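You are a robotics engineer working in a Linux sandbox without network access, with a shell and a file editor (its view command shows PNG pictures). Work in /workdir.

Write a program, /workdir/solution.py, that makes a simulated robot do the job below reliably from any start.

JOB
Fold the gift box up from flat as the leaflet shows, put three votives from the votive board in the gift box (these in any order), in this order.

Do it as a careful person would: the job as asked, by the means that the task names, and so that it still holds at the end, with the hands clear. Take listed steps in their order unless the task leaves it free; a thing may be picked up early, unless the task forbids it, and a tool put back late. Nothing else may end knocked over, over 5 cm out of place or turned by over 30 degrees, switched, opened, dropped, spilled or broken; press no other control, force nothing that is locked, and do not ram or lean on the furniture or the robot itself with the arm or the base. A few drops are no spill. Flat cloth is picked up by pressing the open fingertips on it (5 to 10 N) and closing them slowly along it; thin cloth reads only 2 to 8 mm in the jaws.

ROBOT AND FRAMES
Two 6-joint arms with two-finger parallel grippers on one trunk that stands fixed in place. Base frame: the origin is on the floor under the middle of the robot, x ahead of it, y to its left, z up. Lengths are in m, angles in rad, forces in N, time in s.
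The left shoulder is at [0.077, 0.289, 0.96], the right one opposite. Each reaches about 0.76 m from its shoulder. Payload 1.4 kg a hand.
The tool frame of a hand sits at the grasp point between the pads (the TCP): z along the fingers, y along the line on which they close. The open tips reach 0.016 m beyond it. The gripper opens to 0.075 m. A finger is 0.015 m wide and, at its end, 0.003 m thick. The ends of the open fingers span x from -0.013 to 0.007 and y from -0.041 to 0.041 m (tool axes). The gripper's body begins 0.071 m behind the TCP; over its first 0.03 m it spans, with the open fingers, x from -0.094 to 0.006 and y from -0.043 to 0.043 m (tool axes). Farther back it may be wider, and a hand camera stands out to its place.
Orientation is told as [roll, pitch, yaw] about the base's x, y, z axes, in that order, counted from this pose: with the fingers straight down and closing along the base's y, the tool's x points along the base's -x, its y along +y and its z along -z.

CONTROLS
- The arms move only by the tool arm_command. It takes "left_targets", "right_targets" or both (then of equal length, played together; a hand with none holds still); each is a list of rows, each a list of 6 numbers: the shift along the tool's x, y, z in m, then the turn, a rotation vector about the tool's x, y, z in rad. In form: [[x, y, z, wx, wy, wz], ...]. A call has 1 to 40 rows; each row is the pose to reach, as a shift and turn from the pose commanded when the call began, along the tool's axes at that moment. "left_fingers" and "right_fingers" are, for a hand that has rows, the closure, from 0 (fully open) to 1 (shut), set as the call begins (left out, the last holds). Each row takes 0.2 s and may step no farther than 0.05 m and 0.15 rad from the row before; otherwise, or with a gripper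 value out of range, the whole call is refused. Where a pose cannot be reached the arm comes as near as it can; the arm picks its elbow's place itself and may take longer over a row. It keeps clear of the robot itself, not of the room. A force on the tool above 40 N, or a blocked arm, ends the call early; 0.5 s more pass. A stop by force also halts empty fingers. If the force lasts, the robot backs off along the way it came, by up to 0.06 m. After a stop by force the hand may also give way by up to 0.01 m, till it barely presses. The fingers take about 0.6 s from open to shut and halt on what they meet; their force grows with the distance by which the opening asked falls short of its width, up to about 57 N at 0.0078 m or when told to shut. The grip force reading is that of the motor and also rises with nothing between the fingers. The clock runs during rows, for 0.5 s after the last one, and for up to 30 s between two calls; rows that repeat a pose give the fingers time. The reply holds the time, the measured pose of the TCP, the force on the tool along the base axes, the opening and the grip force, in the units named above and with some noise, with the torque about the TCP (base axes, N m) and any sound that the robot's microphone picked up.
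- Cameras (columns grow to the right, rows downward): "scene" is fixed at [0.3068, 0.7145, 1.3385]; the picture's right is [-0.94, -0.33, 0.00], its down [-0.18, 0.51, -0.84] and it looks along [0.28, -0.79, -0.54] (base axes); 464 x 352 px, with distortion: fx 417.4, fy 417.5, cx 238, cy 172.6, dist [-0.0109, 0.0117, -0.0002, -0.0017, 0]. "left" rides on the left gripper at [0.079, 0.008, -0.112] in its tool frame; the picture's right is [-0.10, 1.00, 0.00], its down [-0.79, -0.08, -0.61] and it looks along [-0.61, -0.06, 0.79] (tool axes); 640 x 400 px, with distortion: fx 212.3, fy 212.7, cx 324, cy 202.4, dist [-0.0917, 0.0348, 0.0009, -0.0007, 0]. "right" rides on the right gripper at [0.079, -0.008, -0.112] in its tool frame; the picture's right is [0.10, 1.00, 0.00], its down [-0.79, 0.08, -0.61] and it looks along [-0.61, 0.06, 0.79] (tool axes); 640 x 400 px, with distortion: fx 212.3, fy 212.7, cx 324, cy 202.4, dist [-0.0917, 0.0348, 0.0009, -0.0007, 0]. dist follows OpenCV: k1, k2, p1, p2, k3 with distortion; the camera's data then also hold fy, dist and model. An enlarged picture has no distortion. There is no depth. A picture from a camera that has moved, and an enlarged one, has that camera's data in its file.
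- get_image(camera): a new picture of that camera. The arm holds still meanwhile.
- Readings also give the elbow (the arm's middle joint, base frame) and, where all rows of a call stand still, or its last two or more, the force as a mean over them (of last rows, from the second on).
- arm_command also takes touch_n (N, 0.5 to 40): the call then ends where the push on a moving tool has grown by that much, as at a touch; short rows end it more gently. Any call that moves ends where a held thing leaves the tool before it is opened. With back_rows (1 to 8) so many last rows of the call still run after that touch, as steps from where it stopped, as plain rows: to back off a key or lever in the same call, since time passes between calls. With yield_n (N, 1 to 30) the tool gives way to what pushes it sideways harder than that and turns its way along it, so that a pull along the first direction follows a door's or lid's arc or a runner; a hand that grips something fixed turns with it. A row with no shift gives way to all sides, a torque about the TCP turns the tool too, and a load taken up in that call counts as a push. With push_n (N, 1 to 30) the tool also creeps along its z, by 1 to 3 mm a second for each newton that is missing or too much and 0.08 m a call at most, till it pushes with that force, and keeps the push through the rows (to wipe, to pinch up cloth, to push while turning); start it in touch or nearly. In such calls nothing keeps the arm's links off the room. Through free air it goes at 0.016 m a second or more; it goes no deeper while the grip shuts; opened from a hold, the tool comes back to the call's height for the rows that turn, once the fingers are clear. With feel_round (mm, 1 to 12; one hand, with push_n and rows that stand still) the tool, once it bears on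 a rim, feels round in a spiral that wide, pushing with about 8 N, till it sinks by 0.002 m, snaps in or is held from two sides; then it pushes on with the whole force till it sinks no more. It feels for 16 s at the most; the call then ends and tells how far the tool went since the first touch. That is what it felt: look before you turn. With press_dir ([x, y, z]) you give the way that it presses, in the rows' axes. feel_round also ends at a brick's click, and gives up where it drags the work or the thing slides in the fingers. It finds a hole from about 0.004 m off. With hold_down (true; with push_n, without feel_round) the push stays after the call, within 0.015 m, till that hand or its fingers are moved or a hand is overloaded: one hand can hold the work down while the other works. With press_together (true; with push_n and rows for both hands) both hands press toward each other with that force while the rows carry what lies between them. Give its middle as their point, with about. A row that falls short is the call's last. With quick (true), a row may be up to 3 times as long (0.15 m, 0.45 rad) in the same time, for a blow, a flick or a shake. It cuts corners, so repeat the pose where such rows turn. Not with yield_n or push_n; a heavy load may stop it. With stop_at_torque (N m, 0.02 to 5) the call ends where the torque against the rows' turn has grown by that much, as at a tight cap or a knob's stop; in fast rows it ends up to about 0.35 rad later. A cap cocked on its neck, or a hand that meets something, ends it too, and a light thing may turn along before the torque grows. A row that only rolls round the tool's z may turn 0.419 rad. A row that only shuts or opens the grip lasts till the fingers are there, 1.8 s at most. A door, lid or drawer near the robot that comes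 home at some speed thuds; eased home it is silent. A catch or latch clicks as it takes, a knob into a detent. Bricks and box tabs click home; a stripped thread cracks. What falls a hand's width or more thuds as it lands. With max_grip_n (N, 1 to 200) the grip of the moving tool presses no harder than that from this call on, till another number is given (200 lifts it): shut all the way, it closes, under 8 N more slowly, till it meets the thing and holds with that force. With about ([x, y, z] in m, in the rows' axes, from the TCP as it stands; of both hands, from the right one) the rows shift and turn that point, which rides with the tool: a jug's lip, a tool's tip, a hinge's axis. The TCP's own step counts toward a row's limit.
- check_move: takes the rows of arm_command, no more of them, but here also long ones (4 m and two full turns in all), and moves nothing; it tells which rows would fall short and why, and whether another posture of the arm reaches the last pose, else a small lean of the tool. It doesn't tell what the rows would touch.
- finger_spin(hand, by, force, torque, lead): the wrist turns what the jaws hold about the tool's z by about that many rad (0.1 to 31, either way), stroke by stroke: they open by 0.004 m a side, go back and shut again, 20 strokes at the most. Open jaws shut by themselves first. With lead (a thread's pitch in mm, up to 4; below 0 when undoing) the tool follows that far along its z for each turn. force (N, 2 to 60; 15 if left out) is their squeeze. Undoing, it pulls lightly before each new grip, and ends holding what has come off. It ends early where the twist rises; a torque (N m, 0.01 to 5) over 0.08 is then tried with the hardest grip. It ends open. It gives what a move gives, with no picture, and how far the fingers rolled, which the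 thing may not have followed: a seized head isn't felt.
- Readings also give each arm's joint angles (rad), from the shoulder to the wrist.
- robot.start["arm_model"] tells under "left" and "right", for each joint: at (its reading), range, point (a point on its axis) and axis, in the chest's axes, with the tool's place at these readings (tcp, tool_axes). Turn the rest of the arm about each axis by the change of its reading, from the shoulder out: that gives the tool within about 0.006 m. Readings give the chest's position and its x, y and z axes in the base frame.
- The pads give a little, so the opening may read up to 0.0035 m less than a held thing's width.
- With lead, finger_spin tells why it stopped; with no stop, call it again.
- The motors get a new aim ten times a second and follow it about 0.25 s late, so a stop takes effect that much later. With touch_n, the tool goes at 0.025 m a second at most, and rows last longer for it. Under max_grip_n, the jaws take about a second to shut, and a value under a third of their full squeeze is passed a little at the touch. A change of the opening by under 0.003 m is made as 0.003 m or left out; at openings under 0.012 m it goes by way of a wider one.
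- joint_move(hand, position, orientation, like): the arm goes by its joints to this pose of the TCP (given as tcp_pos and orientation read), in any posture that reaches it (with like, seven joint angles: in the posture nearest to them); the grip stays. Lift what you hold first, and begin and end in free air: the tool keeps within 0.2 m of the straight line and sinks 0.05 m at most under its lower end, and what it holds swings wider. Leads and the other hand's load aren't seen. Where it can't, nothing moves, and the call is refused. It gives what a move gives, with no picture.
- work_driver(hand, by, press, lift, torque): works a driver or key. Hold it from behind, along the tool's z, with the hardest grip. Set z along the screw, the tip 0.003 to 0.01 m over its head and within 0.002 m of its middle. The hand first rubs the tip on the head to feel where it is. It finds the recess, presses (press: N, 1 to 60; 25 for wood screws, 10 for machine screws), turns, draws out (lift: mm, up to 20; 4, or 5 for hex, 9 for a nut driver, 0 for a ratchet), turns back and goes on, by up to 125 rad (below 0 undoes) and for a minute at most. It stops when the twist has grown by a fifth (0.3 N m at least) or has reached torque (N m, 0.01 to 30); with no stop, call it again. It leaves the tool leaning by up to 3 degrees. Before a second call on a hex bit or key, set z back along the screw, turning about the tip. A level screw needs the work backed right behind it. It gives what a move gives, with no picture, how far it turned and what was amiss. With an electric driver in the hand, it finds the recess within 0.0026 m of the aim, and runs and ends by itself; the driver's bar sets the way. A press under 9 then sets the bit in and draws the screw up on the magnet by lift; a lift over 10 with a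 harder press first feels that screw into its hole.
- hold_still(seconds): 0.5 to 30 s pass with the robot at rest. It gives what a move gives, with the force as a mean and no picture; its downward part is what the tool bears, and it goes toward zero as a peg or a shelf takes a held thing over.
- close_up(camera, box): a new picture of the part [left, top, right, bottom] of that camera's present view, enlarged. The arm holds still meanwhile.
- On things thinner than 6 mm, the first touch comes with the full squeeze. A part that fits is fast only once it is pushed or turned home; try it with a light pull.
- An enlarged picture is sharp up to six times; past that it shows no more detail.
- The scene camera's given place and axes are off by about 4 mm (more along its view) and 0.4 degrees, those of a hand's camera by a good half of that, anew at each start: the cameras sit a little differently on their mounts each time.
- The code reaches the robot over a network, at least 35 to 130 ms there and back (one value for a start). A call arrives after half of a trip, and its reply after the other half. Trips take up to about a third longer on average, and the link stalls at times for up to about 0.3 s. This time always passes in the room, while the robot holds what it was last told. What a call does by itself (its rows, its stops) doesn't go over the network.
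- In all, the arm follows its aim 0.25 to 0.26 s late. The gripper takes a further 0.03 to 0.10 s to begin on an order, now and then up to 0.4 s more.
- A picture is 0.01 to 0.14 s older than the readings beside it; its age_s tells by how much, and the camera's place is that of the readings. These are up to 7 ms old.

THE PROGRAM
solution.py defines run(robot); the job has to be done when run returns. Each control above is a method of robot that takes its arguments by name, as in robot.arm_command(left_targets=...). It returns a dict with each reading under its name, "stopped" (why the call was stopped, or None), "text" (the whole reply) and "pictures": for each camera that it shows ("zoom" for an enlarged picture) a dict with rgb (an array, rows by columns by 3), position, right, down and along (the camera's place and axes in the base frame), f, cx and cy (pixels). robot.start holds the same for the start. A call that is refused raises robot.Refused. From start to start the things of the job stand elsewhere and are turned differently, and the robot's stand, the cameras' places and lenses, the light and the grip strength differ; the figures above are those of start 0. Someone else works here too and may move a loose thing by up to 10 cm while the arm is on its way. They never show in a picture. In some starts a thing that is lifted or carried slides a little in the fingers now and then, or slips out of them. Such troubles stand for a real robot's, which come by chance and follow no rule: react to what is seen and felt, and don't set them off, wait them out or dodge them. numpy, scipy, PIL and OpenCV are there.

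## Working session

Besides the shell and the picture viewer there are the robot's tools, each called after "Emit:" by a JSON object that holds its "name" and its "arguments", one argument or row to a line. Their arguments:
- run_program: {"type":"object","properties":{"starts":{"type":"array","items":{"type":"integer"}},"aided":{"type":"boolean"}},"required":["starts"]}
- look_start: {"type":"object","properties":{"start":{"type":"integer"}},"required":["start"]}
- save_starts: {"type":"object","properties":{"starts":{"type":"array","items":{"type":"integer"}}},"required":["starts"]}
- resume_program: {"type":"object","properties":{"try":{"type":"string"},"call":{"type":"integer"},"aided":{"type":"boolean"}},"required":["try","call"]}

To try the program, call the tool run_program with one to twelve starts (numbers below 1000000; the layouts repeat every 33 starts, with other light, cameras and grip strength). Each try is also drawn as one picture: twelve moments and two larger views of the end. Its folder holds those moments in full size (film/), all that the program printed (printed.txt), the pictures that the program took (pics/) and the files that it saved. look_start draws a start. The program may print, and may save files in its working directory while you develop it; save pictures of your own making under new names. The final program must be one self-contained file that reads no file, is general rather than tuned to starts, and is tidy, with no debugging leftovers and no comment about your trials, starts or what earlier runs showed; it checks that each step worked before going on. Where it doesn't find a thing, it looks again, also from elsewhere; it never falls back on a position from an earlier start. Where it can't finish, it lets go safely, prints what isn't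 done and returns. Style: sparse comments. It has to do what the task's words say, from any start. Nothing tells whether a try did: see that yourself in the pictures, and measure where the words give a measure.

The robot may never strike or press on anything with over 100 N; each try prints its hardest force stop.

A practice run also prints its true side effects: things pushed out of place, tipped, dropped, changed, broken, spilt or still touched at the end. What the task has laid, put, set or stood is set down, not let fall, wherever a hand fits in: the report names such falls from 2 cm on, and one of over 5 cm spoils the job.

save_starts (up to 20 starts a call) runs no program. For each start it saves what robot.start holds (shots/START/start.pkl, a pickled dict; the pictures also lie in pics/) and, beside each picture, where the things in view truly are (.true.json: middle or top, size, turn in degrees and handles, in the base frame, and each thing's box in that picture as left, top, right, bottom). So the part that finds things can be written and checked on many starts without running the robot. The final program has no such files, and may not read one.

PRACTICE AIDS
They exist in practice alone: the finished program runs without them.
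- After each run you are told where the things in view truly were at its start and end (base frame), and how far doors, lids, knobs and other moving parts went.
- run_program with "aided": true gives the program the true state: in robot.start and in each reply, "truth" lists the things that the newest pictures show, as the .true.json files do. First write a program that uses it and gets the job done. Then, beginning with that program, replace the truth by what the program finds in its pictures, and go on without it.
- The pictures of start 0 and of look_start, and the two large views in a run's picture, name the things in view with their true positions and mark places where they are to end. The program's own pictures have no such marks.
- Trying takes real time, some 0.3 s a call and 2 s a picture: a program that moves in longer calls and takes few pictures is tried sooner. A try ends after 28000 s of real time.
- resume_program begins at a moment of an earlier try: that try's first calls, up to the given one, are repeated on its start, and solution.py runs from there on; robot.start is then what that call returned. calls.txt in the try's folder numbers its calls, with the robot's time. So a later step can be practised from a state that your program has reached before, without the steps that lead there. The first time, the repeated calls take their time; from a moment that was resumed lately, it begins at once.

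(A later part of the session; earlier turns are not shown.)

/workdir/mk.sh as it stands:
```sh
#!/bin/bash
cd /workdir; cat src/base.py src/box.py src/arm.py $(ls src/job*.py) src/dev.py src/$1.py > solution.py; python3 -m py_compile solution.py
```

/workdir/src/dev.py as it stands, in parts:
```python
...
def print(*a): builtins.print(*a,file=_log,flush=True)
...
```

Emit:
{"name": "resume_program", "arguments": {
  "try": "114_start329",
  "call": 309,
  "aided": true
}}

```text
start 329: the program crashed; ended at 544 s after 1 calls; force stops 0; side effects: fb votive1 was dropped, not set down; votive was let fall 6 cm into its place; picture: runs/115_start329/film.png
truly, at the start (base frame, m): gift box middle [0.439, 0.152, 0.741], turned -109.0 degrees; votive middle [0.543, -0.26, 0.769], turned -147.0 degrees; gift box inside top [0.443, 0.151, 0.743], turned -109.0 degrees; votive middle [0.496, -0.187, 0.769], turned -147.0 degrees; votive middle [0.449, -0.114, 0.769], turned -147.0 degrees; gift box right front ear middle [0.322, 0.06, 0.741], turned to -0.0 degrees (shut 90.0, open 0.0); gift box front wall middle [0.36, 0.178, 0.741], turned to -0.0 degrees (shut 90.0, open 0.0); gift box right outer wall middle [0.398, 0.029, 0.741], turned to 0.0 degrees (shut 90.0, open 0.0); gift box right wall top middle [0.388, 0.0, 0.741], turned to -0.0 degrees (shut 90.0, open 0.0); gift box right inner wall middle [0.379, -0.027, 0.741], turned to -0.0 degrees (shut 90.0, open 0.0); gift box right back ear middle [0.477, 0.008, 0.741], turned to 0.0 degrees (shut 90.0, open 0.0); gift box left front ear middle [0.401, 0.296, 0.741], turned to -0.0 degrees (shut 90.0, open 0.0); gift box back wall middle [0.518, 0.125, 0.741], turned to -0.0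 degrees (shut 90.0, open 0.0); gift box left outer wall middle [0.48, 0.275, 0.741], turned to 0.0 degrees (shut 90.0, open 0.0); gift box left wall top middle [0.49, 0.303, 0.741], turned to -0.0 degrees (shut 90.0, open 0.0); gift box left back ear middle [0.556, 0.244, 0.741], turned to 0.0 degrees (shut 90.0, open 0.0)
truly, at the end (base frame, m): gift box middle [0.439, 0.152, 0.741], turned -109.0 degrees; votive middle [0.445, -0.13, 0.769], turned 155.0 degrees; gift box inside top [0.443, 0.151, 0.743], turned -109.0 degrees; votive middle [0.493, -0.186, 0.769], turned 93.0 degrees; votive middle [0.55, -0.294, 0.769], turned -164.0 degrees; votive board middle [0.496, -0.187, 0.743], turned -147.0 degrees; gift box left front ear middle [0.401, 0.296, 0.741], turned to -0.0 degrees (shut 90.0, open 0.0); mailing box middle [0.428, 0.579, 0.762], turned 85.0 degrees; gift box right back ear middle [0.477, 0.008, 0.741], turned to 0.0 degrees (shut 90.0, open 0.0); gift box right inner wall middle [0.379, -0.027, 0.741], turned to -0.0 degrees (shut 90.0, open 0.0); gift box left inner wall middle [0.499, 0.331, 0.741], turned to -0.0 degrees (shut 90.0, open 0.0); gift box left wall top middle [0.49, 0.303, 0.741], turned to -0.0 degrees (shut 90.0, open 0.0); gift box left outer wall middle [0.48, 0.275, 0.741], turned to 0.0 degrees (shut 90.0, open 0.0); gift box right wall top middle [0.388, 0.0, 0.741], turned to -0.0 degrees (shut 90.0, open 0.0); gift box front wall middle [0.36, 0.178, 0.741], turned to -0.0 degrees (shut 90.0, open 0.0); gift box right outer wall middle [0.398, 0.029, 0.741], turned to 0.0 degrees (shut 90.0, open 0.0)
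truly, parts that move: gift box right front ear turns from 90 (shut) to 0 (open) degrees: -0 at the start, -0 to -0 on the way, -0 at the end; gift box front wall turns from 90 (shut) to 0 (open) degrees: -0 at the start, -0 to -0 on the way, -0 at the end; gift box right outer wall turns from 90 (shut) to 0 (open) degrees: 0 at the start, 0 to 0 on the way, 0 at the end; gift box right wall top turns from 90 (shut) to 0 (open) degrees: -0 at the start, -0 to -0 on the way, -0 at the end; gift box right inner wall turns from 90 (shut) to 0 (open) degrees: -0 at the start, -0 to -0 on the way, -0 at the end; gift box right back ear turns from 90 (shut) to 0 (open) degrees: 0 at the start, 0 to 0 on the way, 0 at the end; gift box left front ear turns from 90 (shut) to 0 (open) degrees: -0 at the start, -0 to -0 on the way, -0 at the end; gift box back wall turns from 90 (shut) to 0 (open) degrees: -0 at the start, -0 to -0 on the way, -0 at the end
Traceback (most recent call last):
  File "solution.py", line 1850, in run
    r=robot.get_image(camera='right');print(r['time'],r['right_opening'],[(t['centre'],t['tilt']) for t in r['truth'] if t['name']=='votive'])
                                            ~^^^^^^^^
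KeyError: 'time'
```

```bash
cd /workdir; cat runs/115_start329/log.txt | cut -c1-900; cat > src/e1.py <<'EOF'
def run(robot):
    r=robot.start
    print({k:r[k] for k in r if k.startswith('right_')})
    r=robot.get_image(camera='right');print([(t['centre'],t['tilt']) for t in r['truth'] if t['name']=='votive'])
    robot.close_up(camera='right',box=[200,100,440,250])
EOF
./mk.sh e1
```

```text
{'right_tcp_pos': [0.5482, -0.2792, 0.8386], 'right_orientation': [-0.016, 0.469, -1.787], 'right_wrist_force': [-0.4, 0.0, -0.6], 'right_moment': [-0.08, -0.01, 0.01], 'right_opening': 0.0578, 'right_grip_force': 0.0, 'right_joint angles': [-0.194, 0.948, 0.0, 1.159, 1.044, 1.101, 1.587], 'right_elbow': [0.29, -0.345, 1.1141]} time: 544.0
left_tcp_pos: [0.3133, 0.4248, 0.9897]
left_orientation: [-0.016, -0.025, 0.002]
left_wrist_force: [-0.2, 0.1, -0.1]
left_moment: [0.02, -0.03, 0.02]
left_opening: 0.0749
left_grip_force: 0.2
left_joint angles: [-0.41, 0.176, 0.0, 1.592, 1.358, 1.546, -0.408]
left_elbow: [0.121, 0.3261, 
```

Emit:
{"name": "resume_program", "arguments": {
  "try": "114_start329",
  "call": 308,
  "aided": true
}}

```text
start 329: the program ran to its end; ended at 543 s after 2 calls; force stops 0; side effects: fb votive1 was dropped, not set down; votive was let fall 6 cm into its place; picture: runs/116_start329/film.png
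truly, at the start (base frame, m): gift box middle [0.439, 0.152, 0.741], turned -109.0 degrees; votive middle [0.543, -0.26, 0.769], turned -147.0 degrees; gift box inside top [0.443, 0.151, 0.743], turned -109.0 degrees; votive middle [0.496, -0.187, 0.769], turned -147.0 degrees; votive middle [0.449, -0.114, 0.769], turned -147.0 degrees; gift box right front ear middle [0.322, 0.06, 0.741], turned to -0.0 degrees (shut 90.0, open 0.0); gift box front wall middle [0.36, 0.178, 0.741], turned to -0.0 degrees (shut 90.0, open 0.0); gift box right outer wall middle [0.398, 0.029, 0.741], turned to 0.0 degrees (shut 90.0, open 0.0); gift box right wall top middle [0.388, 0.0, 0.741], turned to -0.0 degrees (shut 90.0, open 0.0); gift box right inner wall middle [0.379, -0.027, 0.741], turned to -0.0 degrees (shut 90.0, open 0.0); gift box right back ear middle [0.477, 0.008, 0.741], turned to 0.0 degrees (shut 90.0, open 0.0); gift box left front ear middle [0.401, 0.296, 0.741], turned to -0.0 degrees (shut 90.0, open 0.0); gift box back wall middle [0.518, 0.125, 0.741], turned to -0.0 degrees (shut 90.0, open 0.0); gift box left outer wall middle [0.48, 0.275, 0.741], turned to 0.0 degrees (shut 90.0, open 0.0); gift box left wall top middle [0.49, 0.303, 0.741], turned to -0.0 degrees (shut 90.0, open 0.0); gift box left back ear middle [0.556, 0.244, 0.741], turned to 0.0 degrees (shut 90.0, open 0.0)
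truly, at the end (base frame, m): gift box middle [0.439, 0.152, 0.741], turned -109.0 degrees; votive middle [0.445, -0.13, 0.769], turned 155.0 degrees; gift box inside top [0.443, 0.151, 0.743], turned -109.0 degrees; votive middle [0.493, -0.186, 0.769], turned 93.0 degrees; votive middle [0.55, -0.294, 0.769], turned -165.0 degrees; votive board middle [0.496, -0.187, 0.743], turned -147.0 degrees; gift box left front ear middle [0.401, 0.296, 0.741], turned to -0.0 degrees (shut 90.0, open 0.0); mailing box middle [0.428, 0.579, 0.762], turned 85.0 degrees; gift box right back ear middle [0.477, 0.008, 0.741], turned to 0.0 degrees (shut 90.0, open 0.0); gift box right inner wall middle [0.379, -0.027, 0.741], turned to -0.0 degrees (shut 90.0, open 0.0); gift box left inner wall middle [0.499, 0.331, 0.741], turned to -0.0 degrees (shut 90.0, open 0.0); gift box left wall top middle [0.49, 0.303, 0.741], turned to -0.0 degrees (shut 90.0, open 0.0); gift box right wall top middle [0.388, 0.0, 0.741], turned to -0.0 degrees (shut 90.0, open 0.0); gift box left outer wall middle [0.48, 0.275, 0.741], turned to 0.0 degrees (shut 90.0, open 0.0); gift box right outer wall middle [0.398, 0.029, 0.741], turned to 0.0 degrees (shut 90.0, open 0.0); gift box front wall middle [0.36, 0.178, 0.741], turned to -0.0 degrees (shut 90.0, open 0.0)
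truly, parts that move: gift box right front ear turns from 90 (shut) to 0 (open) degrees: -0 at the start, -0 to -0 on the way, -0 at the end; gift box front wall turns from 90 (shut) to 0 (open) degrees: -0 at the start, -0 to -0 on the way, -0 at the end; gift box right outer wall turns from 90 (shut) to 0 (open) degrees: 0 at the start, 0 to 0 on the way, 0 at the end; gift box right wall top turns from 90 (shut) to 0 (open) degrees: -0 at the start, -0 to -0 on the way, -0 at the end; gift box right inner wall turns from 90 (shut) to 0 (open) degrees: -0 at the start, -0 to -0 on the way, -0 at the end; gift box right back ear turns from 90 (shut) to 0 (open) degrees: 0 at the start, 0 to 0 on the way, 0 at the end; gift box left front ear turns from 90 (shut) to 0 (open) degrees: -0 at the start, -0 to -0 on the way, -0 at the end; gift box back wall turns from 90 (shut) to 0 (open) degrees: -0 at the start, -0 to -0 on the way, -0 at the end
```

Emit:
{"name": "resume_program", "arguments": {
  "try": "114_start329",
  "call": 306,
  "aided": true
}}

```text
start 329: the program ran to its end; ended at 541 s after 2 calls; force stops 0; side effects: fb votive3 is still touched; fb votive1 was dropped, not set down; votive was let fall 6 cm into its place; picture: runs/117_start329/film.png
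truly, at the start (base frame, m): gift box middle [0.439, 0.152, 0.741], turned -109.0 degrees; votive middle [0.543, -0.26, 0.769], turned -147.0 degrees; gift box inside top [0.443, 0.151, 0.743], turned -109.0 degrees; votive middle [0.496, -0.187, 0.769], turned -147.0 degrees; votive middle [0.449, -0.114, 0.769], turned -147.0 degrees; gift box right front ear middle [0.322, 0.06, 0.741], turned to -0.0 degrees (shut 90.0, open 0.0); gift box front wall middle [0.36, 0.178, 0.741], turned to -0.0 degrees (shut 90.0, open 0.0); gift box right outer wall middle [0.398, 0.029, 0.741], turned to 0.0 degrees (shut 90.0, open 0.0); gift box right wall top middle [0.388, 0.0, 0.741], turned to -0.0 degrees (shut 90.0, open 0.0); gift box right inner wall middle [0.379, -0.027, 0.741], turned to -0.0 degrees (shut 90.0, open 0.0); gift box right back ear middle [0.477, 0.008, 0.741], turned to 0.0 degrees (shut 90.0, open 0.0); gift box left front ear middle [0.401, 0.296, 0.741], turned to -0.0 degrees (shut 90.0, open 0.0); gift box back wall middle [0.518, 0.125, 0.741], turned to -0.0 degrees (shut 90.0, open 0.0); gift box left outer wall middle [0.48, 0.275, 0.741], turned to 0.0 degrees (shut 90.0, open 0.0); gift box left wall top middle [0.49, 0.303, 0.741], turned to -0.0 degrees (shut 90.0, open 0.0); gift box left back ear middle [0.556, 0.244, 0.741], turned to 0.0 degrees (shut 90.0, open 0.0)
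truly, at the end (base frame, m): gift box middle [0.439, 0.152, 0.741], turned -109.0 degrees; votive middle [0.445, -0.13, 0.769], turned 155.0 degrees; gift box inside top [0.443, 0.151, 0.743], turned -109.0 degrees; votive middle [0.493, -0.186, 0.769], turned 93.0 degrees; votive middle [0.548, -0.287, 0.779], turned -166.0 degrees; votive board middle [0.496, -0.187, 0.743], turned -147.0 degrees; gift box left front ear middle [0.401, 0.296, 0.741], turned to -0.0 degrees (shut 90.0, open 0.0); mailing box middle [0.428, 0.579, 0.762], turned 85.0 degrees; gift box right back ear middle [0.477, 0.008, 0.741], turned to 0.0 degrees (shut 90.0, open 0.0); gift box right inner wall middle [0.379, -0.027, 0.741], turned to -0.0 degrees (shut 90.0, open 0.0); gift box left inner wall middle [0.499, 0.331, 0.741], turned to -0.0 degrees (shut 90.0, open 0.0); gift box left wall top middle [0.49, 0.303, 0.741], turned to -0.0 degrees (shut 90.0, open 0.0); gift box right wall top middle [0.388, 0.0, 0.741], turned to -0.0 degrees (shut 90.0, open 0.0); gift box left outer wall middle [0.48, 0.275, 0.741], turned to 0.0 degrees (shut 90.0, open 0.0); gift box right outer wall middle [0.398, 0.029, 0.741], turned to 0.0 degrees (shut 90.0, open 0.0); gift box front wall middle [0.36, 0.178, 0.741], turned to -0.0 degrees (shut 90.0, open 0.0)
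truly, parts that move: gift box right front ear turns from 90 (shut) to 0 (open) degrees: -0 at the start, -0 to -0 on the way, -0 at the end; gift box front wall turns from 90 (shut) to 0 (open) degrees: -0 at the start, -0 to -0 on the way, -0 at the end; gift box right outer wall turns from 90 (shut) to 0 (open) degrees: 0 at the start, 0 to 0 on the way, 0 at the end; gift box right wall top turns from 90 (shut) to 0 (open) degrees: -0 at the start, -0 to -0 on the way, -0 at the end; gift box right inner wall turns from 90 (shut) to 0 (open) degrees: -0 at the start, -0 to -0 on the way, -0 at the end; gift box right back ear turns from 90 (shut) to 0 (open) degrees: 0 at the start, 0 to 0 on the way, 0 at the end; gift box left front ear turns from 90 (shut) to 0 (open) degrees: -0 at the start, -0 to -0 on the way, -0 at the end; gift box back wall turns from 90 (shut) to 0 (open) degrees: -0 at the start, -0 to -0 on the way, -0 at the end
```

```bash
cd /workdir && ls && wc -l src/*.py old/final_112.py && cat mk.sh && cat final.py
```

```text
__pycache__
body.py
body2.py
bodyBF.pkl
cal.py
cal2.py
cal3.py
cal4.py
caldata.pkl
ed.py
final.py
fr.py
last.sh
lay2.py
lay3.py
layout.py
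lf.sh
lg.sh
mk.sh
montage.py
offl.py
old
pics
plan.py
plan2.py
plan3.py
plan4.py
plan5.py
prior.py
reach.py
relook.py
runs
sh.sh
shots
solution.py
src
start0
sum.py
tipcal.py
tools.py
v
vt.py
vt1.py
vt2.py
vt3.py
vt4.py
vt5.py
vt6.py
   254 src/arm.py
   123 src/base.py
   342 src/box.py
   126 src/dev.py
     5 src/e1.py
   246 src/job1.py
   150 src/job2.py
   264 src/job3.py
   340 src/job4.py
     4 src/main.py
  1600 old/final_112.py
  3454 total
#!/bin/bash
cd /workdir; cat src/base.py src/box.py src/arm.py $(ls src/job*.py) src/dev.py src/$1.py > solution.py; python3 -m py_compile solution.py
import re,py_compile
out=[]
for f in 'base box arm job1 job2 job3 job4'.split():
    for line in open(f'src/{f}.py').read().split('\n'):
        if line.endswith('#DEV'):
            if '; ' not in line: continue
            line=line[:line.index('; ')]
        out.append(line)
text=re.sub(r'\n{4,}','\n\n\n','\n'.join(out)).rstrip()+'\n'
open('solution.py','w').write(text);py_compile.compile('solution.py',doraise=True)
print(len(text.split('\n')),'lines',[w for w in ('DEV','rep(','state(','dev_','truth') if w in text])
```

```bash
cd /workdir && cat src/job4.py
```

```text
class Job(Ends):
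    """Puts the votives in the box with the right hand."""
    LIFT, OVER = pose(p=(0, 0, 0.075)), pose(p=(0, 0, 0.11))
    LEANS = (3, 12, 22, 30, 36, 42)
    taken_at, placed, site, mishap = None, None, None, False

    def reach(self, p):
        return np.linalg.norm(p - self.arms[R].chain.point[0, :2])

    def way_round(self, p, z, lean, opening, others, frame):
        """The right hand's best pose round a votive at p, after the elbow's bend there (0 if there is none)."""
        arm, found, best = self.arms[R], [], (0.0, None)
        if self.reach(p) > 0.47 + 0.0048 * lean:
            return best
        for swing in (0, 15, -15, 30, -30, 45, -45, 60, -60, 75, -75):
            head = bearing(p - arm.chain.point[0, :2]) + swing
            T = hand(pose(p=np.r_[p, self.box.x[2] + z]), (0, 0, 0), head, lean) @ pose(p=(-0.002, 0, 0.002))
            found.append((min(self.room(T, opening, others, frame), 0.012), T))
        for room, T in sorted(found, key=lambda f: -f[0]):
            if room > 0.004 and best[0] < BEND:
                bend = arm.ease(T, self.LIFT @ T)
                best = (min(bend, BEND), T) if bend > max(best[0] + 0.04, 0.6) else best
        return best

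    def free_slots(self, frame, inside):
        """Places in the box with their costs: the far ones first, and clear of the votives in it."""
        spots = np.array([(u, v, 0) for u in range(-62, 67, 2) for v in (0, 12, -12, 22, -22)])
        slots = apply(frame, spots / 1000)[:, :2]
        gaps = np.min([np.full(len(slots), 56.0)] + [1000 * np.linalg.norm(slots - p, axis=1) for p in inside], 0)
        costs, found = spots[:, 0] + 0.8 * np.abs(spots[:, 1]) + 3 * (56 - gaps), []
        for i in np.argsort(costs):
            if gaps[i] > 50.5 and all(np.linalg.norm(slots[i] - p) > 0.007 for _, p in found):
                found.append((costs[i], slots[i]))
        return found

    def move_plan(self, p, goals, floors, others, frame, leans=LEANS):
        """The easiest way to move a votive to one of the goals: its cost, that goal and the poses that take and put it."""
        takes = [(z, lean, *self.way_round(p, floors[0] + z, lean, 68, others, frame)) for z in (0.018, 0.029) for lean in leans]
        for cost, goal in goals:
            plans = []
            for z, lean, bend, take in takes:
                other_bend, put = self.way_round(goal, floors[1] + z, lean, 58, others, frame) if bend else (0, None)
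                if other_bend:
                    plans.append((cost + lean + 3000 * (z - 0.018) + 150 * (2 * BEND - bend - other_bend), goal, (take, put)))
            if plans:
                return min(plans, key=lambda plan: plan[0])
        return 300, goals[0][1] if goals else p, None

    def box_plan(self, p, outside, inside, frame, leans=LEANS):
        floor = 2 * HALF if self.in_box(p, frame) else BOARD_HEIGHT
        goals = self.free_slots(frame, inside)[:12 + 30 * len(inside) // 2]
        return self.move_plan(p, goals, (floor, 2 * HALF), outside + inside, frame, leans)

    def nearer_plan(self, p, others):
        """For moving a far votive to an empty place on the board."""
        goals = [(0, spot) for spot in sorted(self.board, key=self.reach)
                 if self.reach(spot) < self.reach(p) - 0.04 and all(np.linalg.norm(spot - q) > 0.06 for q in others)]
        return self.move_plan(p, goals, (BOARD_HEIGHT, BOARD_HEIGHT), others, self.box.frame, (30, 42, 47, 52, 57))

    def fill_cost(self, place):
        frame, outside, inside = self.framed(place), sorted(self.board, key=self.reach), []
        cost = 2000 * self.crowding(self.outline(place))
        while outside:
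            plan = self.box_plan(outside.pop(0), outside, inside, frame)
            cost, inside = cost + plan[0], inside + [plan[1]]
        return cost

    def fill_place(self):
        places = [self.near_place(y, yaw, support) for yaw, support in ((-92, 0.072), (-112, 0.1)) for y in (0.12, 0.06, 0.0, -0.06)]
        return min(places, key=self.fill_cost)

    def view_of(self, p, distance, swing=0, least_lean=5):
        """The right hand points at a place on the table from that distance and takes a picture."""
        arm, target = self.arms[R], pose(p=np.r_[p, self.box.x[2] + 0.04])
        head = bearing(p - arm.chain.point[0, :2]) + swing
        stands = [hand(target, (0, 0, 0), head, lean) @ pose(p=(0, 0, -distance)) for lean in range(least_lean, 60, 10)]
        self.fly(R, next((T for T in stands if arm.ease(T) > BEND), stands[-1]), fingers={R: WIDE}, max_grip_n=200)
        return self.view(R)

    def local(self, p, frame):
        return apply(inv(frame), np.r_[p, 0])[:2]

    def in_box(self, p, frame):
        return (np.abs(self.local(p, frame)) < (0.085, 0.045)).all()

    def contents(self):
        self.box.forget(PLACE, (0.007, 0.007, 0.05))
        view = self.view_of(self.box.x[:2], 0.2)
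        if not self.look(R, view):
            self.sight(R)
            view = self.view_of(self.box.x[:2], 0.2)
        return [p for p in self.spot_votives(view) if self.in_box(p, self.box.frame)]

    def is_placed(self, p):
        return any(np.linalg.norm(self.local(p, self.box.frame) - q) < 0.024 for q in self.placed)

    def table_views(self):
        middle = self.board.mean(0)
        for p in (middle, self.box.x[:2], middle - (0.05, 0.15), middle + (0.1, 0.1), middle + (-0.12, 0.1)):
            yield self.view_of(p, 0.22)

    def loose_votives(self):
        """The votives outside the box, nearest first."""
        for view in self.table_views():
            found = [p for p in self.spot_votives(view) if not self.in_box(p, self.box.frame)]
            if found:
                return sorted(found, key=self.reach)
        raise Trouble("a votive is not to be seen")

    def pick(self, p, take):
        """Closes the right hand on the votive at p; tells whether it was there and is held."""
        arm, floor = self.arms[R], 2 * HALF if self.in_box(p, self.box.frame) else BOARD_HEIGHT
        top = np.r_[p, self.box.x[2] + floor + VOTIVE_HEIGHT]; print('stance',np.degrees(np.arccos(-take[2,2])).round(),(take[2,3]-top[2]).round(3))  #DEV
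        for back, slack in ((0.07, 0.02), (0, 0.015)):
            self.fly(R, pose(p=UP * 0.05) @ take @ pose(p=(0, 0, -back)), fingers={R: WIDE}, max_grip_n=200)
            view = self.view(R)
            seen = [q for q in self.votive_tops(view) if np.linalg.norm((q - top)[:2]) < slack]
            if not seen:
                return False
            eye, level = view.place(self.box.x)[0][:3, 3], top[2] + np.clip(seen[0][2] - top[2], -0.1 * back, 0.05 * back)
            found = eye + (seen[0] - eye) * (level - eye[2]) / (seen[0][2] - eye[2])
            take, top = pose(p=found - top) @ take, found
        return self.grasp(take)

    def grasp(self, take):
        arm = self.arms[R]
        self.go({R: take}, step=0.012, fingers={R: 68})
        self.settle(R, 0.002, 3); rep(self,'round',R)  #DEV
        if arm.tip[2, 3] < take[2, 3] + 0.008 and 40 < self.grip(R, 25, 48) < 50:
            self.taken_at = take; rep(self,'gripped',R)  #DEV
            return True
        self.release(R, 68, 0.06)
        return False

    def set_down(self, T):
        """Lowers the held votive to T and lets go; tells whether it was still held there."""
        arm = self.arms[R]
        for rise, step in ((self.LIFT[2, 3], 0.02), (0.012, 0.015), (0.003, 0.004)):
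            if arm.opening > 40:
                self.go({R: pose(p=UP * rise) @ T}, step=step)
                self.settle(R, 0.002, 3); rep(self,'moved',R)  #DEV
        held = arm.opening > 40
        if held:
            self.go({R: T}, {R: -2 * UP}, step=0.002); rep(self,'put',R)  #DEV
        self.taken_at, self.mishap = None, self.mishap or not held
        self.release(R, 58, 0.06)
        return held

    def transfer(self, p, take, put):
        """Carries a votive over; it goes back to where it stood if the box has been moved meanwhile."""
        arm, box, before = self.arms[R], self.box, self.box.frame
        into_box, spot = self.in_box(put[:2, 3], before), self.local(put[:2, 3], before)
        if not self.pick(p, take):
            self.mishap = True
            return
        self.placed = [q for q in self.placed if np.linalg.norm(self.local(p, before) - q) > 0.024]
        arrived = not self.go({R: [arm.eased(self.OVER @ T) for T in (self.taken_at, put)]}, step=0.016)["stopped"]
        print('  SAG',((self.arms[R].tip-self.OVER@put)[:3,3]*1e3).round(),[round(t['centre'][2]-.023-.796,3) for t in getattr(self,'truth',[]) if t['name']=='votive' and t['centre'][2]>.79])  #DEV
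        if arrived and into_box:
            box.forget(PLACE, (0.006, 0.006, 0.04))
            arrived = self.look(R) and np.linalg.norm((box.frame - before)[:3, 3]) < 0.025
            put = box.frame @ inv(before) @ put
        if not (arrived and arm.ease(put, self.LIFT @ put)):
            self.set_down(self.taken_at)
        elif self.set_down(put) and into_box:
            self.placed.append(spot)

    def look_over(self, put, inside):
        """Places the box and the votives in it anew, with the arm much as it will be in setting one down."""
        self.fly(R, self.LIFT @ put @ pose(p=(0, 0, -0.02)))
        view = self.view(R)
        self.box.forget(PLACE, (0.006, 0.006, 0.02))
        seen = self.spot_votives(view) if self.look(R, view) else []
        return [next((s for s in seen if np.linalg.norm(s - q) < 0.02), q) for q in inside]

    def move_in(self, p, outside, inside):
        poses = self.box_plan(p, outside, inside, self.box.frame)[2]
        if poses:
            inside = self.look_over(poses[1], inside)
            poses = self.box_plan(p, outside, inside, self.box.frame)[2]
        poses = poses or self.nearer_plan(p, outside + inside)[2] or self.box_plan(p, outside, inside, self.box.frame, (47, 52))[2]
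        if poses:
            self.transfer(p, *poses)
        return bool(poses)

    def make_room(self, inside):
        """Moves one of the votives in the box farther along it."""
        frame = self.box.frame
        for p in inside:
            others = [q for q in inside if q is not p]
            _, goal, poses = self.box_plan(p, [], others, frame)
            if poses and self.local(goal, frame)[0] < self.local(p, frame)[0] - 0.008:
                return self.move_in(p, [], others)
        return False

    def lying(self, p):
        """The middle and the axis of the votive at p, if it lies on its side."""
        views = [self.view_of(p[:2], 0.11, swing) for swing in (-35, 35)]
        patches = [min(view.patches(self.box.x), key=lambda patch: np.linalg.norm(patch[0] - p), default=None) for view in views]
        if None in patches:
            return None
        axes = [UP] + [rot(UP * a)[0] for a in np.radians(np.arange(0, 180, 3))]
        fits = [[fit_votive(planes, axis, p[2]) for _, planes in patches] for axis in axes]
        misfits = [np.hypot(*[misfit for _, misfit in fit]) for fit in fits]
        best = np.argmin(misfits); print('  lying?',best,round(misfits[0]*1e3,2),round(misfits[best]*1e3,2),np.round([m*1e3 for m,_ in fits[best]]).tolist(),dev_truth(self,p))  #DEV
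        if misfits[best] > min(0.6 * misfits[0], 0.0018):
            return None
        return np.mean([middle for middle, _ in fits[best]], 0), axes[best]

    def wick_way(self, middle, axis):
        """Which way the wick of a lying votive points, from a close look at its nearer end."""
        away = middle - self.arms[R].chain.point[0]
        end = -axis * np.sign(axis @ away)
        view = self.view_of(middle[:2], 0.11, np.clip((bearing(-end) - bearing(away) + 180) % 360 - 180, -50, 50), 25)
        face = middle + end * VOTIVE_HEIGHT / 2 + np.dstack(np.mgrid[-33:27, -30:30]) / 3000 @ np.array([UP, np.cross(end, UP)])
        face = apply(view.cam.T @ inv(view.place(self.box.x)[0]), face)
        x, y = np.clip(view.cam.project(face[30, 30]), (50, 32), (view.cam.w - 50, view.cam.h - 32)).astype(int).tolist()
        zoom = Cam(self.note(self.robot.close_up(camera=R, box=[x - 48, y - 30, x + 48, y + 30]))["pictures"]["zoom"])
        red, green, blue = cv2.GaussianBlur(sample(zoom.rgb.astype(np.float32), zoom.project(face)), (0, 0), 1.2).T
        violet = ((red + blue) / 2 - green) / (green + 10); dev_wick(self,zoom,face,violet,end)  #DEV
        return end if violet.min() < 0.55 * np.median(violet) else -end

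    def turn_up(self, middle, top, others):
        """Stands a lying votive on the board, or else lays it there with its wick toward the arm."""
        arm, shoulder = self.arms[R], self.arms[R].chain.point[0]

        def hands(p, heads):
            poses = [hand(pose(p=p), (0, 0, 0), head, lean) @ pose(p=(0.003, 0, 0.009)) for head in heads for lean in (-25, -12, 5, 25, 40, 50)]
            return [(p, T, min(arm.ease(T, self.LIFT @ T), 1)) for T in poses if self.room(T, 68, others, self.box.frame) > 0.006]

        spots = [np.r_[p, self.box.x[2] + BOARD_HEIGHT + VOTIVE_RADIUS] for p in sorted(self.board, key=self.reach)
                 if all(np.linalg.norm(p - q) > 0.06 for q in others)]
        puts = [put for p in spots[:2] for put in hands(p, bearing(p - shoulder) + np.arange(-105, 106, 15))]
        plans = []
        for _, take, bend in hands(middle, bearing(top) + np.arange(0, 360, 90)):
            for p, put, other_bend in puts:
                axis = (put @ inv(take))[:3, :3] @ top
                if min(bend, other_bend) > 0.6 and not 0.05 < abs(axis[2]) < 0.87 and axis[2] > -0.5:
                    merit = 5 * axis[2] if axis[2] > 0.5 else axis @ unit(shoulder - p) - 0.7 * abs(take[:3, 1] @ top)
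                    rise = VOTIVE_RADIUS * (abs(axis[2]) + np.linalg.norm(axis[:2]) - 1)
                    plans.append((merit + bend + other_bend - 2 * self.reach(p[:2]), take, pose(p=UP * rise) @ put))
        if not plans:
            return False
        _, take, put = max(plans, key=lambda plan: plan[0]); print('  turn_up',round(_,2),dev_hand(self,take),dev_hand(self,put),((put@inv(take))[:3,:3]@top).round(2))  #DEV
        self.fly(R, arm.eased(self.OVER @ take, 0.6), fingers={R: WIDE}, max_grip_n=200)
        self.go({R: pose(p=UP * 0.04) @ take}, step=0.02)
        self.settle(R, 0.002, 3)
        if self.grasp(take):
            self.go({R: arm.eased(self.OVER @ take, 0.6)}, step=0.016)
            self.fly(R, arm.eased(self.OVER @ put, 0.6))
            self.set_down(put)
        return True

    def tend_fallen(self):
        """Looks for a votive on its side and turns it; tells whether it did."""
        for view in self.table_views():
            strays = [p for p, _ in view.patches(self.box.x) if 0.2 < self.reach(p[:2]) < 0.7 and not self.is_placed(p[:2])]
            for middle, axis in filter(None, map(self.lying, strays)):
                others = [q for q in self.spot_votives(view) if np.linalg.norm(q - middle[:2]) > 0.04]
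                if self.turn_up(middle, self.wick_way(middle, axis), others):
                    return True
            if any(not self.in_box(p[:2], self.box.frame) for p in strays):
                break
        return False

    def fill(self):
        if self.placed is None:
            self.find_board()
            self.park(L)
            self.site = self.fill_place()
            self.carry(R, self.site, 0.06)
            self.placed = []
        self.calibrate(R, (((70, -50, 190), 140, 20), ((90, -20, 110), 165, 45), ((30, -50, 105), 120, 35), ((-10, 0, 100), 175, 15)))
        self.put_votives_in()

    def put_votives_in(self):
        box = self.box
        for _ in range(14):
            inside = self.contents(); state(self,'fill')  #DEV
            if self.mishap and self.tend_fallen():
                continue
            # One that slipped and fell in is taken up again and set down in its place.
            fallen = [p for p in inside if not self.is_placed(p)]
            if fallen and len(inside) > len(self.placed):
                if not self.move_in(fallen[0], [], [p for p in inside if p is not fallen[0]]):
                    self.placed.append(self.local(fallen[0], box.frame))
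            elif len(inside) >= 3:
                return
            elif not self.is_at(self.site, 3):
                self.carry(R, self.site, 0.06)
            else:
                loose = self.loose_votives()
                if not any(self.move_in(p, [q for q in loose if q is not p], inside) for p in loose) and not self.make_room(inside):
                    raise Trouble("a votive is out of reach")
        raise Trouble("the votives are not all in the box")

    def let_go(self):
        """Sets down what is held and takes both hands away."""
        for side in SIDES:
            arm = self.arms[side]
            try:
                if side == R and self.taken_at is not None:
                    self.set_down(self.taken_at)
                elif arm.tip[2, 3] < self.box.x[2] + 0.12:
                    self.release(side, min(arm.opening + 20, WIDE), 0.09)
                self.park(side)
            except (Trouble, self.robot.Refused) as why:
                print(f"The {side} hand could not be taken away: {why}")


def work(job):
    steps = [("finding the flat box and the votives", job.survey),
             ("raising the front wall", lambda: job.raise_wall(-1)),
             ("raising the back wall", lambda: job.raise_wall(1)),
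             ("closing the first end", lambda: job.close_end(1)),
             ("closing the second end", lambda: job.close_end(2)),
             ("putting the votives in", job.fill)]
    for i, (name, step) in enumerate(steps):
        for attempt in range(3):
            try:
                if attempt and i:
                    job.find_again()
                step()
                break
            except (Trouble, job.robot.Refused) as why:
                print(f"Trouble in {name}: {why}")
                import traceback;print(traceback.format_exc()[-700:]);state(job,'trouble')  #DEV
                if attempt >= RETRIES[0]: return job.let_go()  #DEV
                job.let_go()
        else:
            print("Not done: " + ", ".join(name for name, _ in steps[i:]))
            return
    job.let_go()
    print("The box is folded and holds three votives.")


def run(robot):
    work(Job(robot))
```

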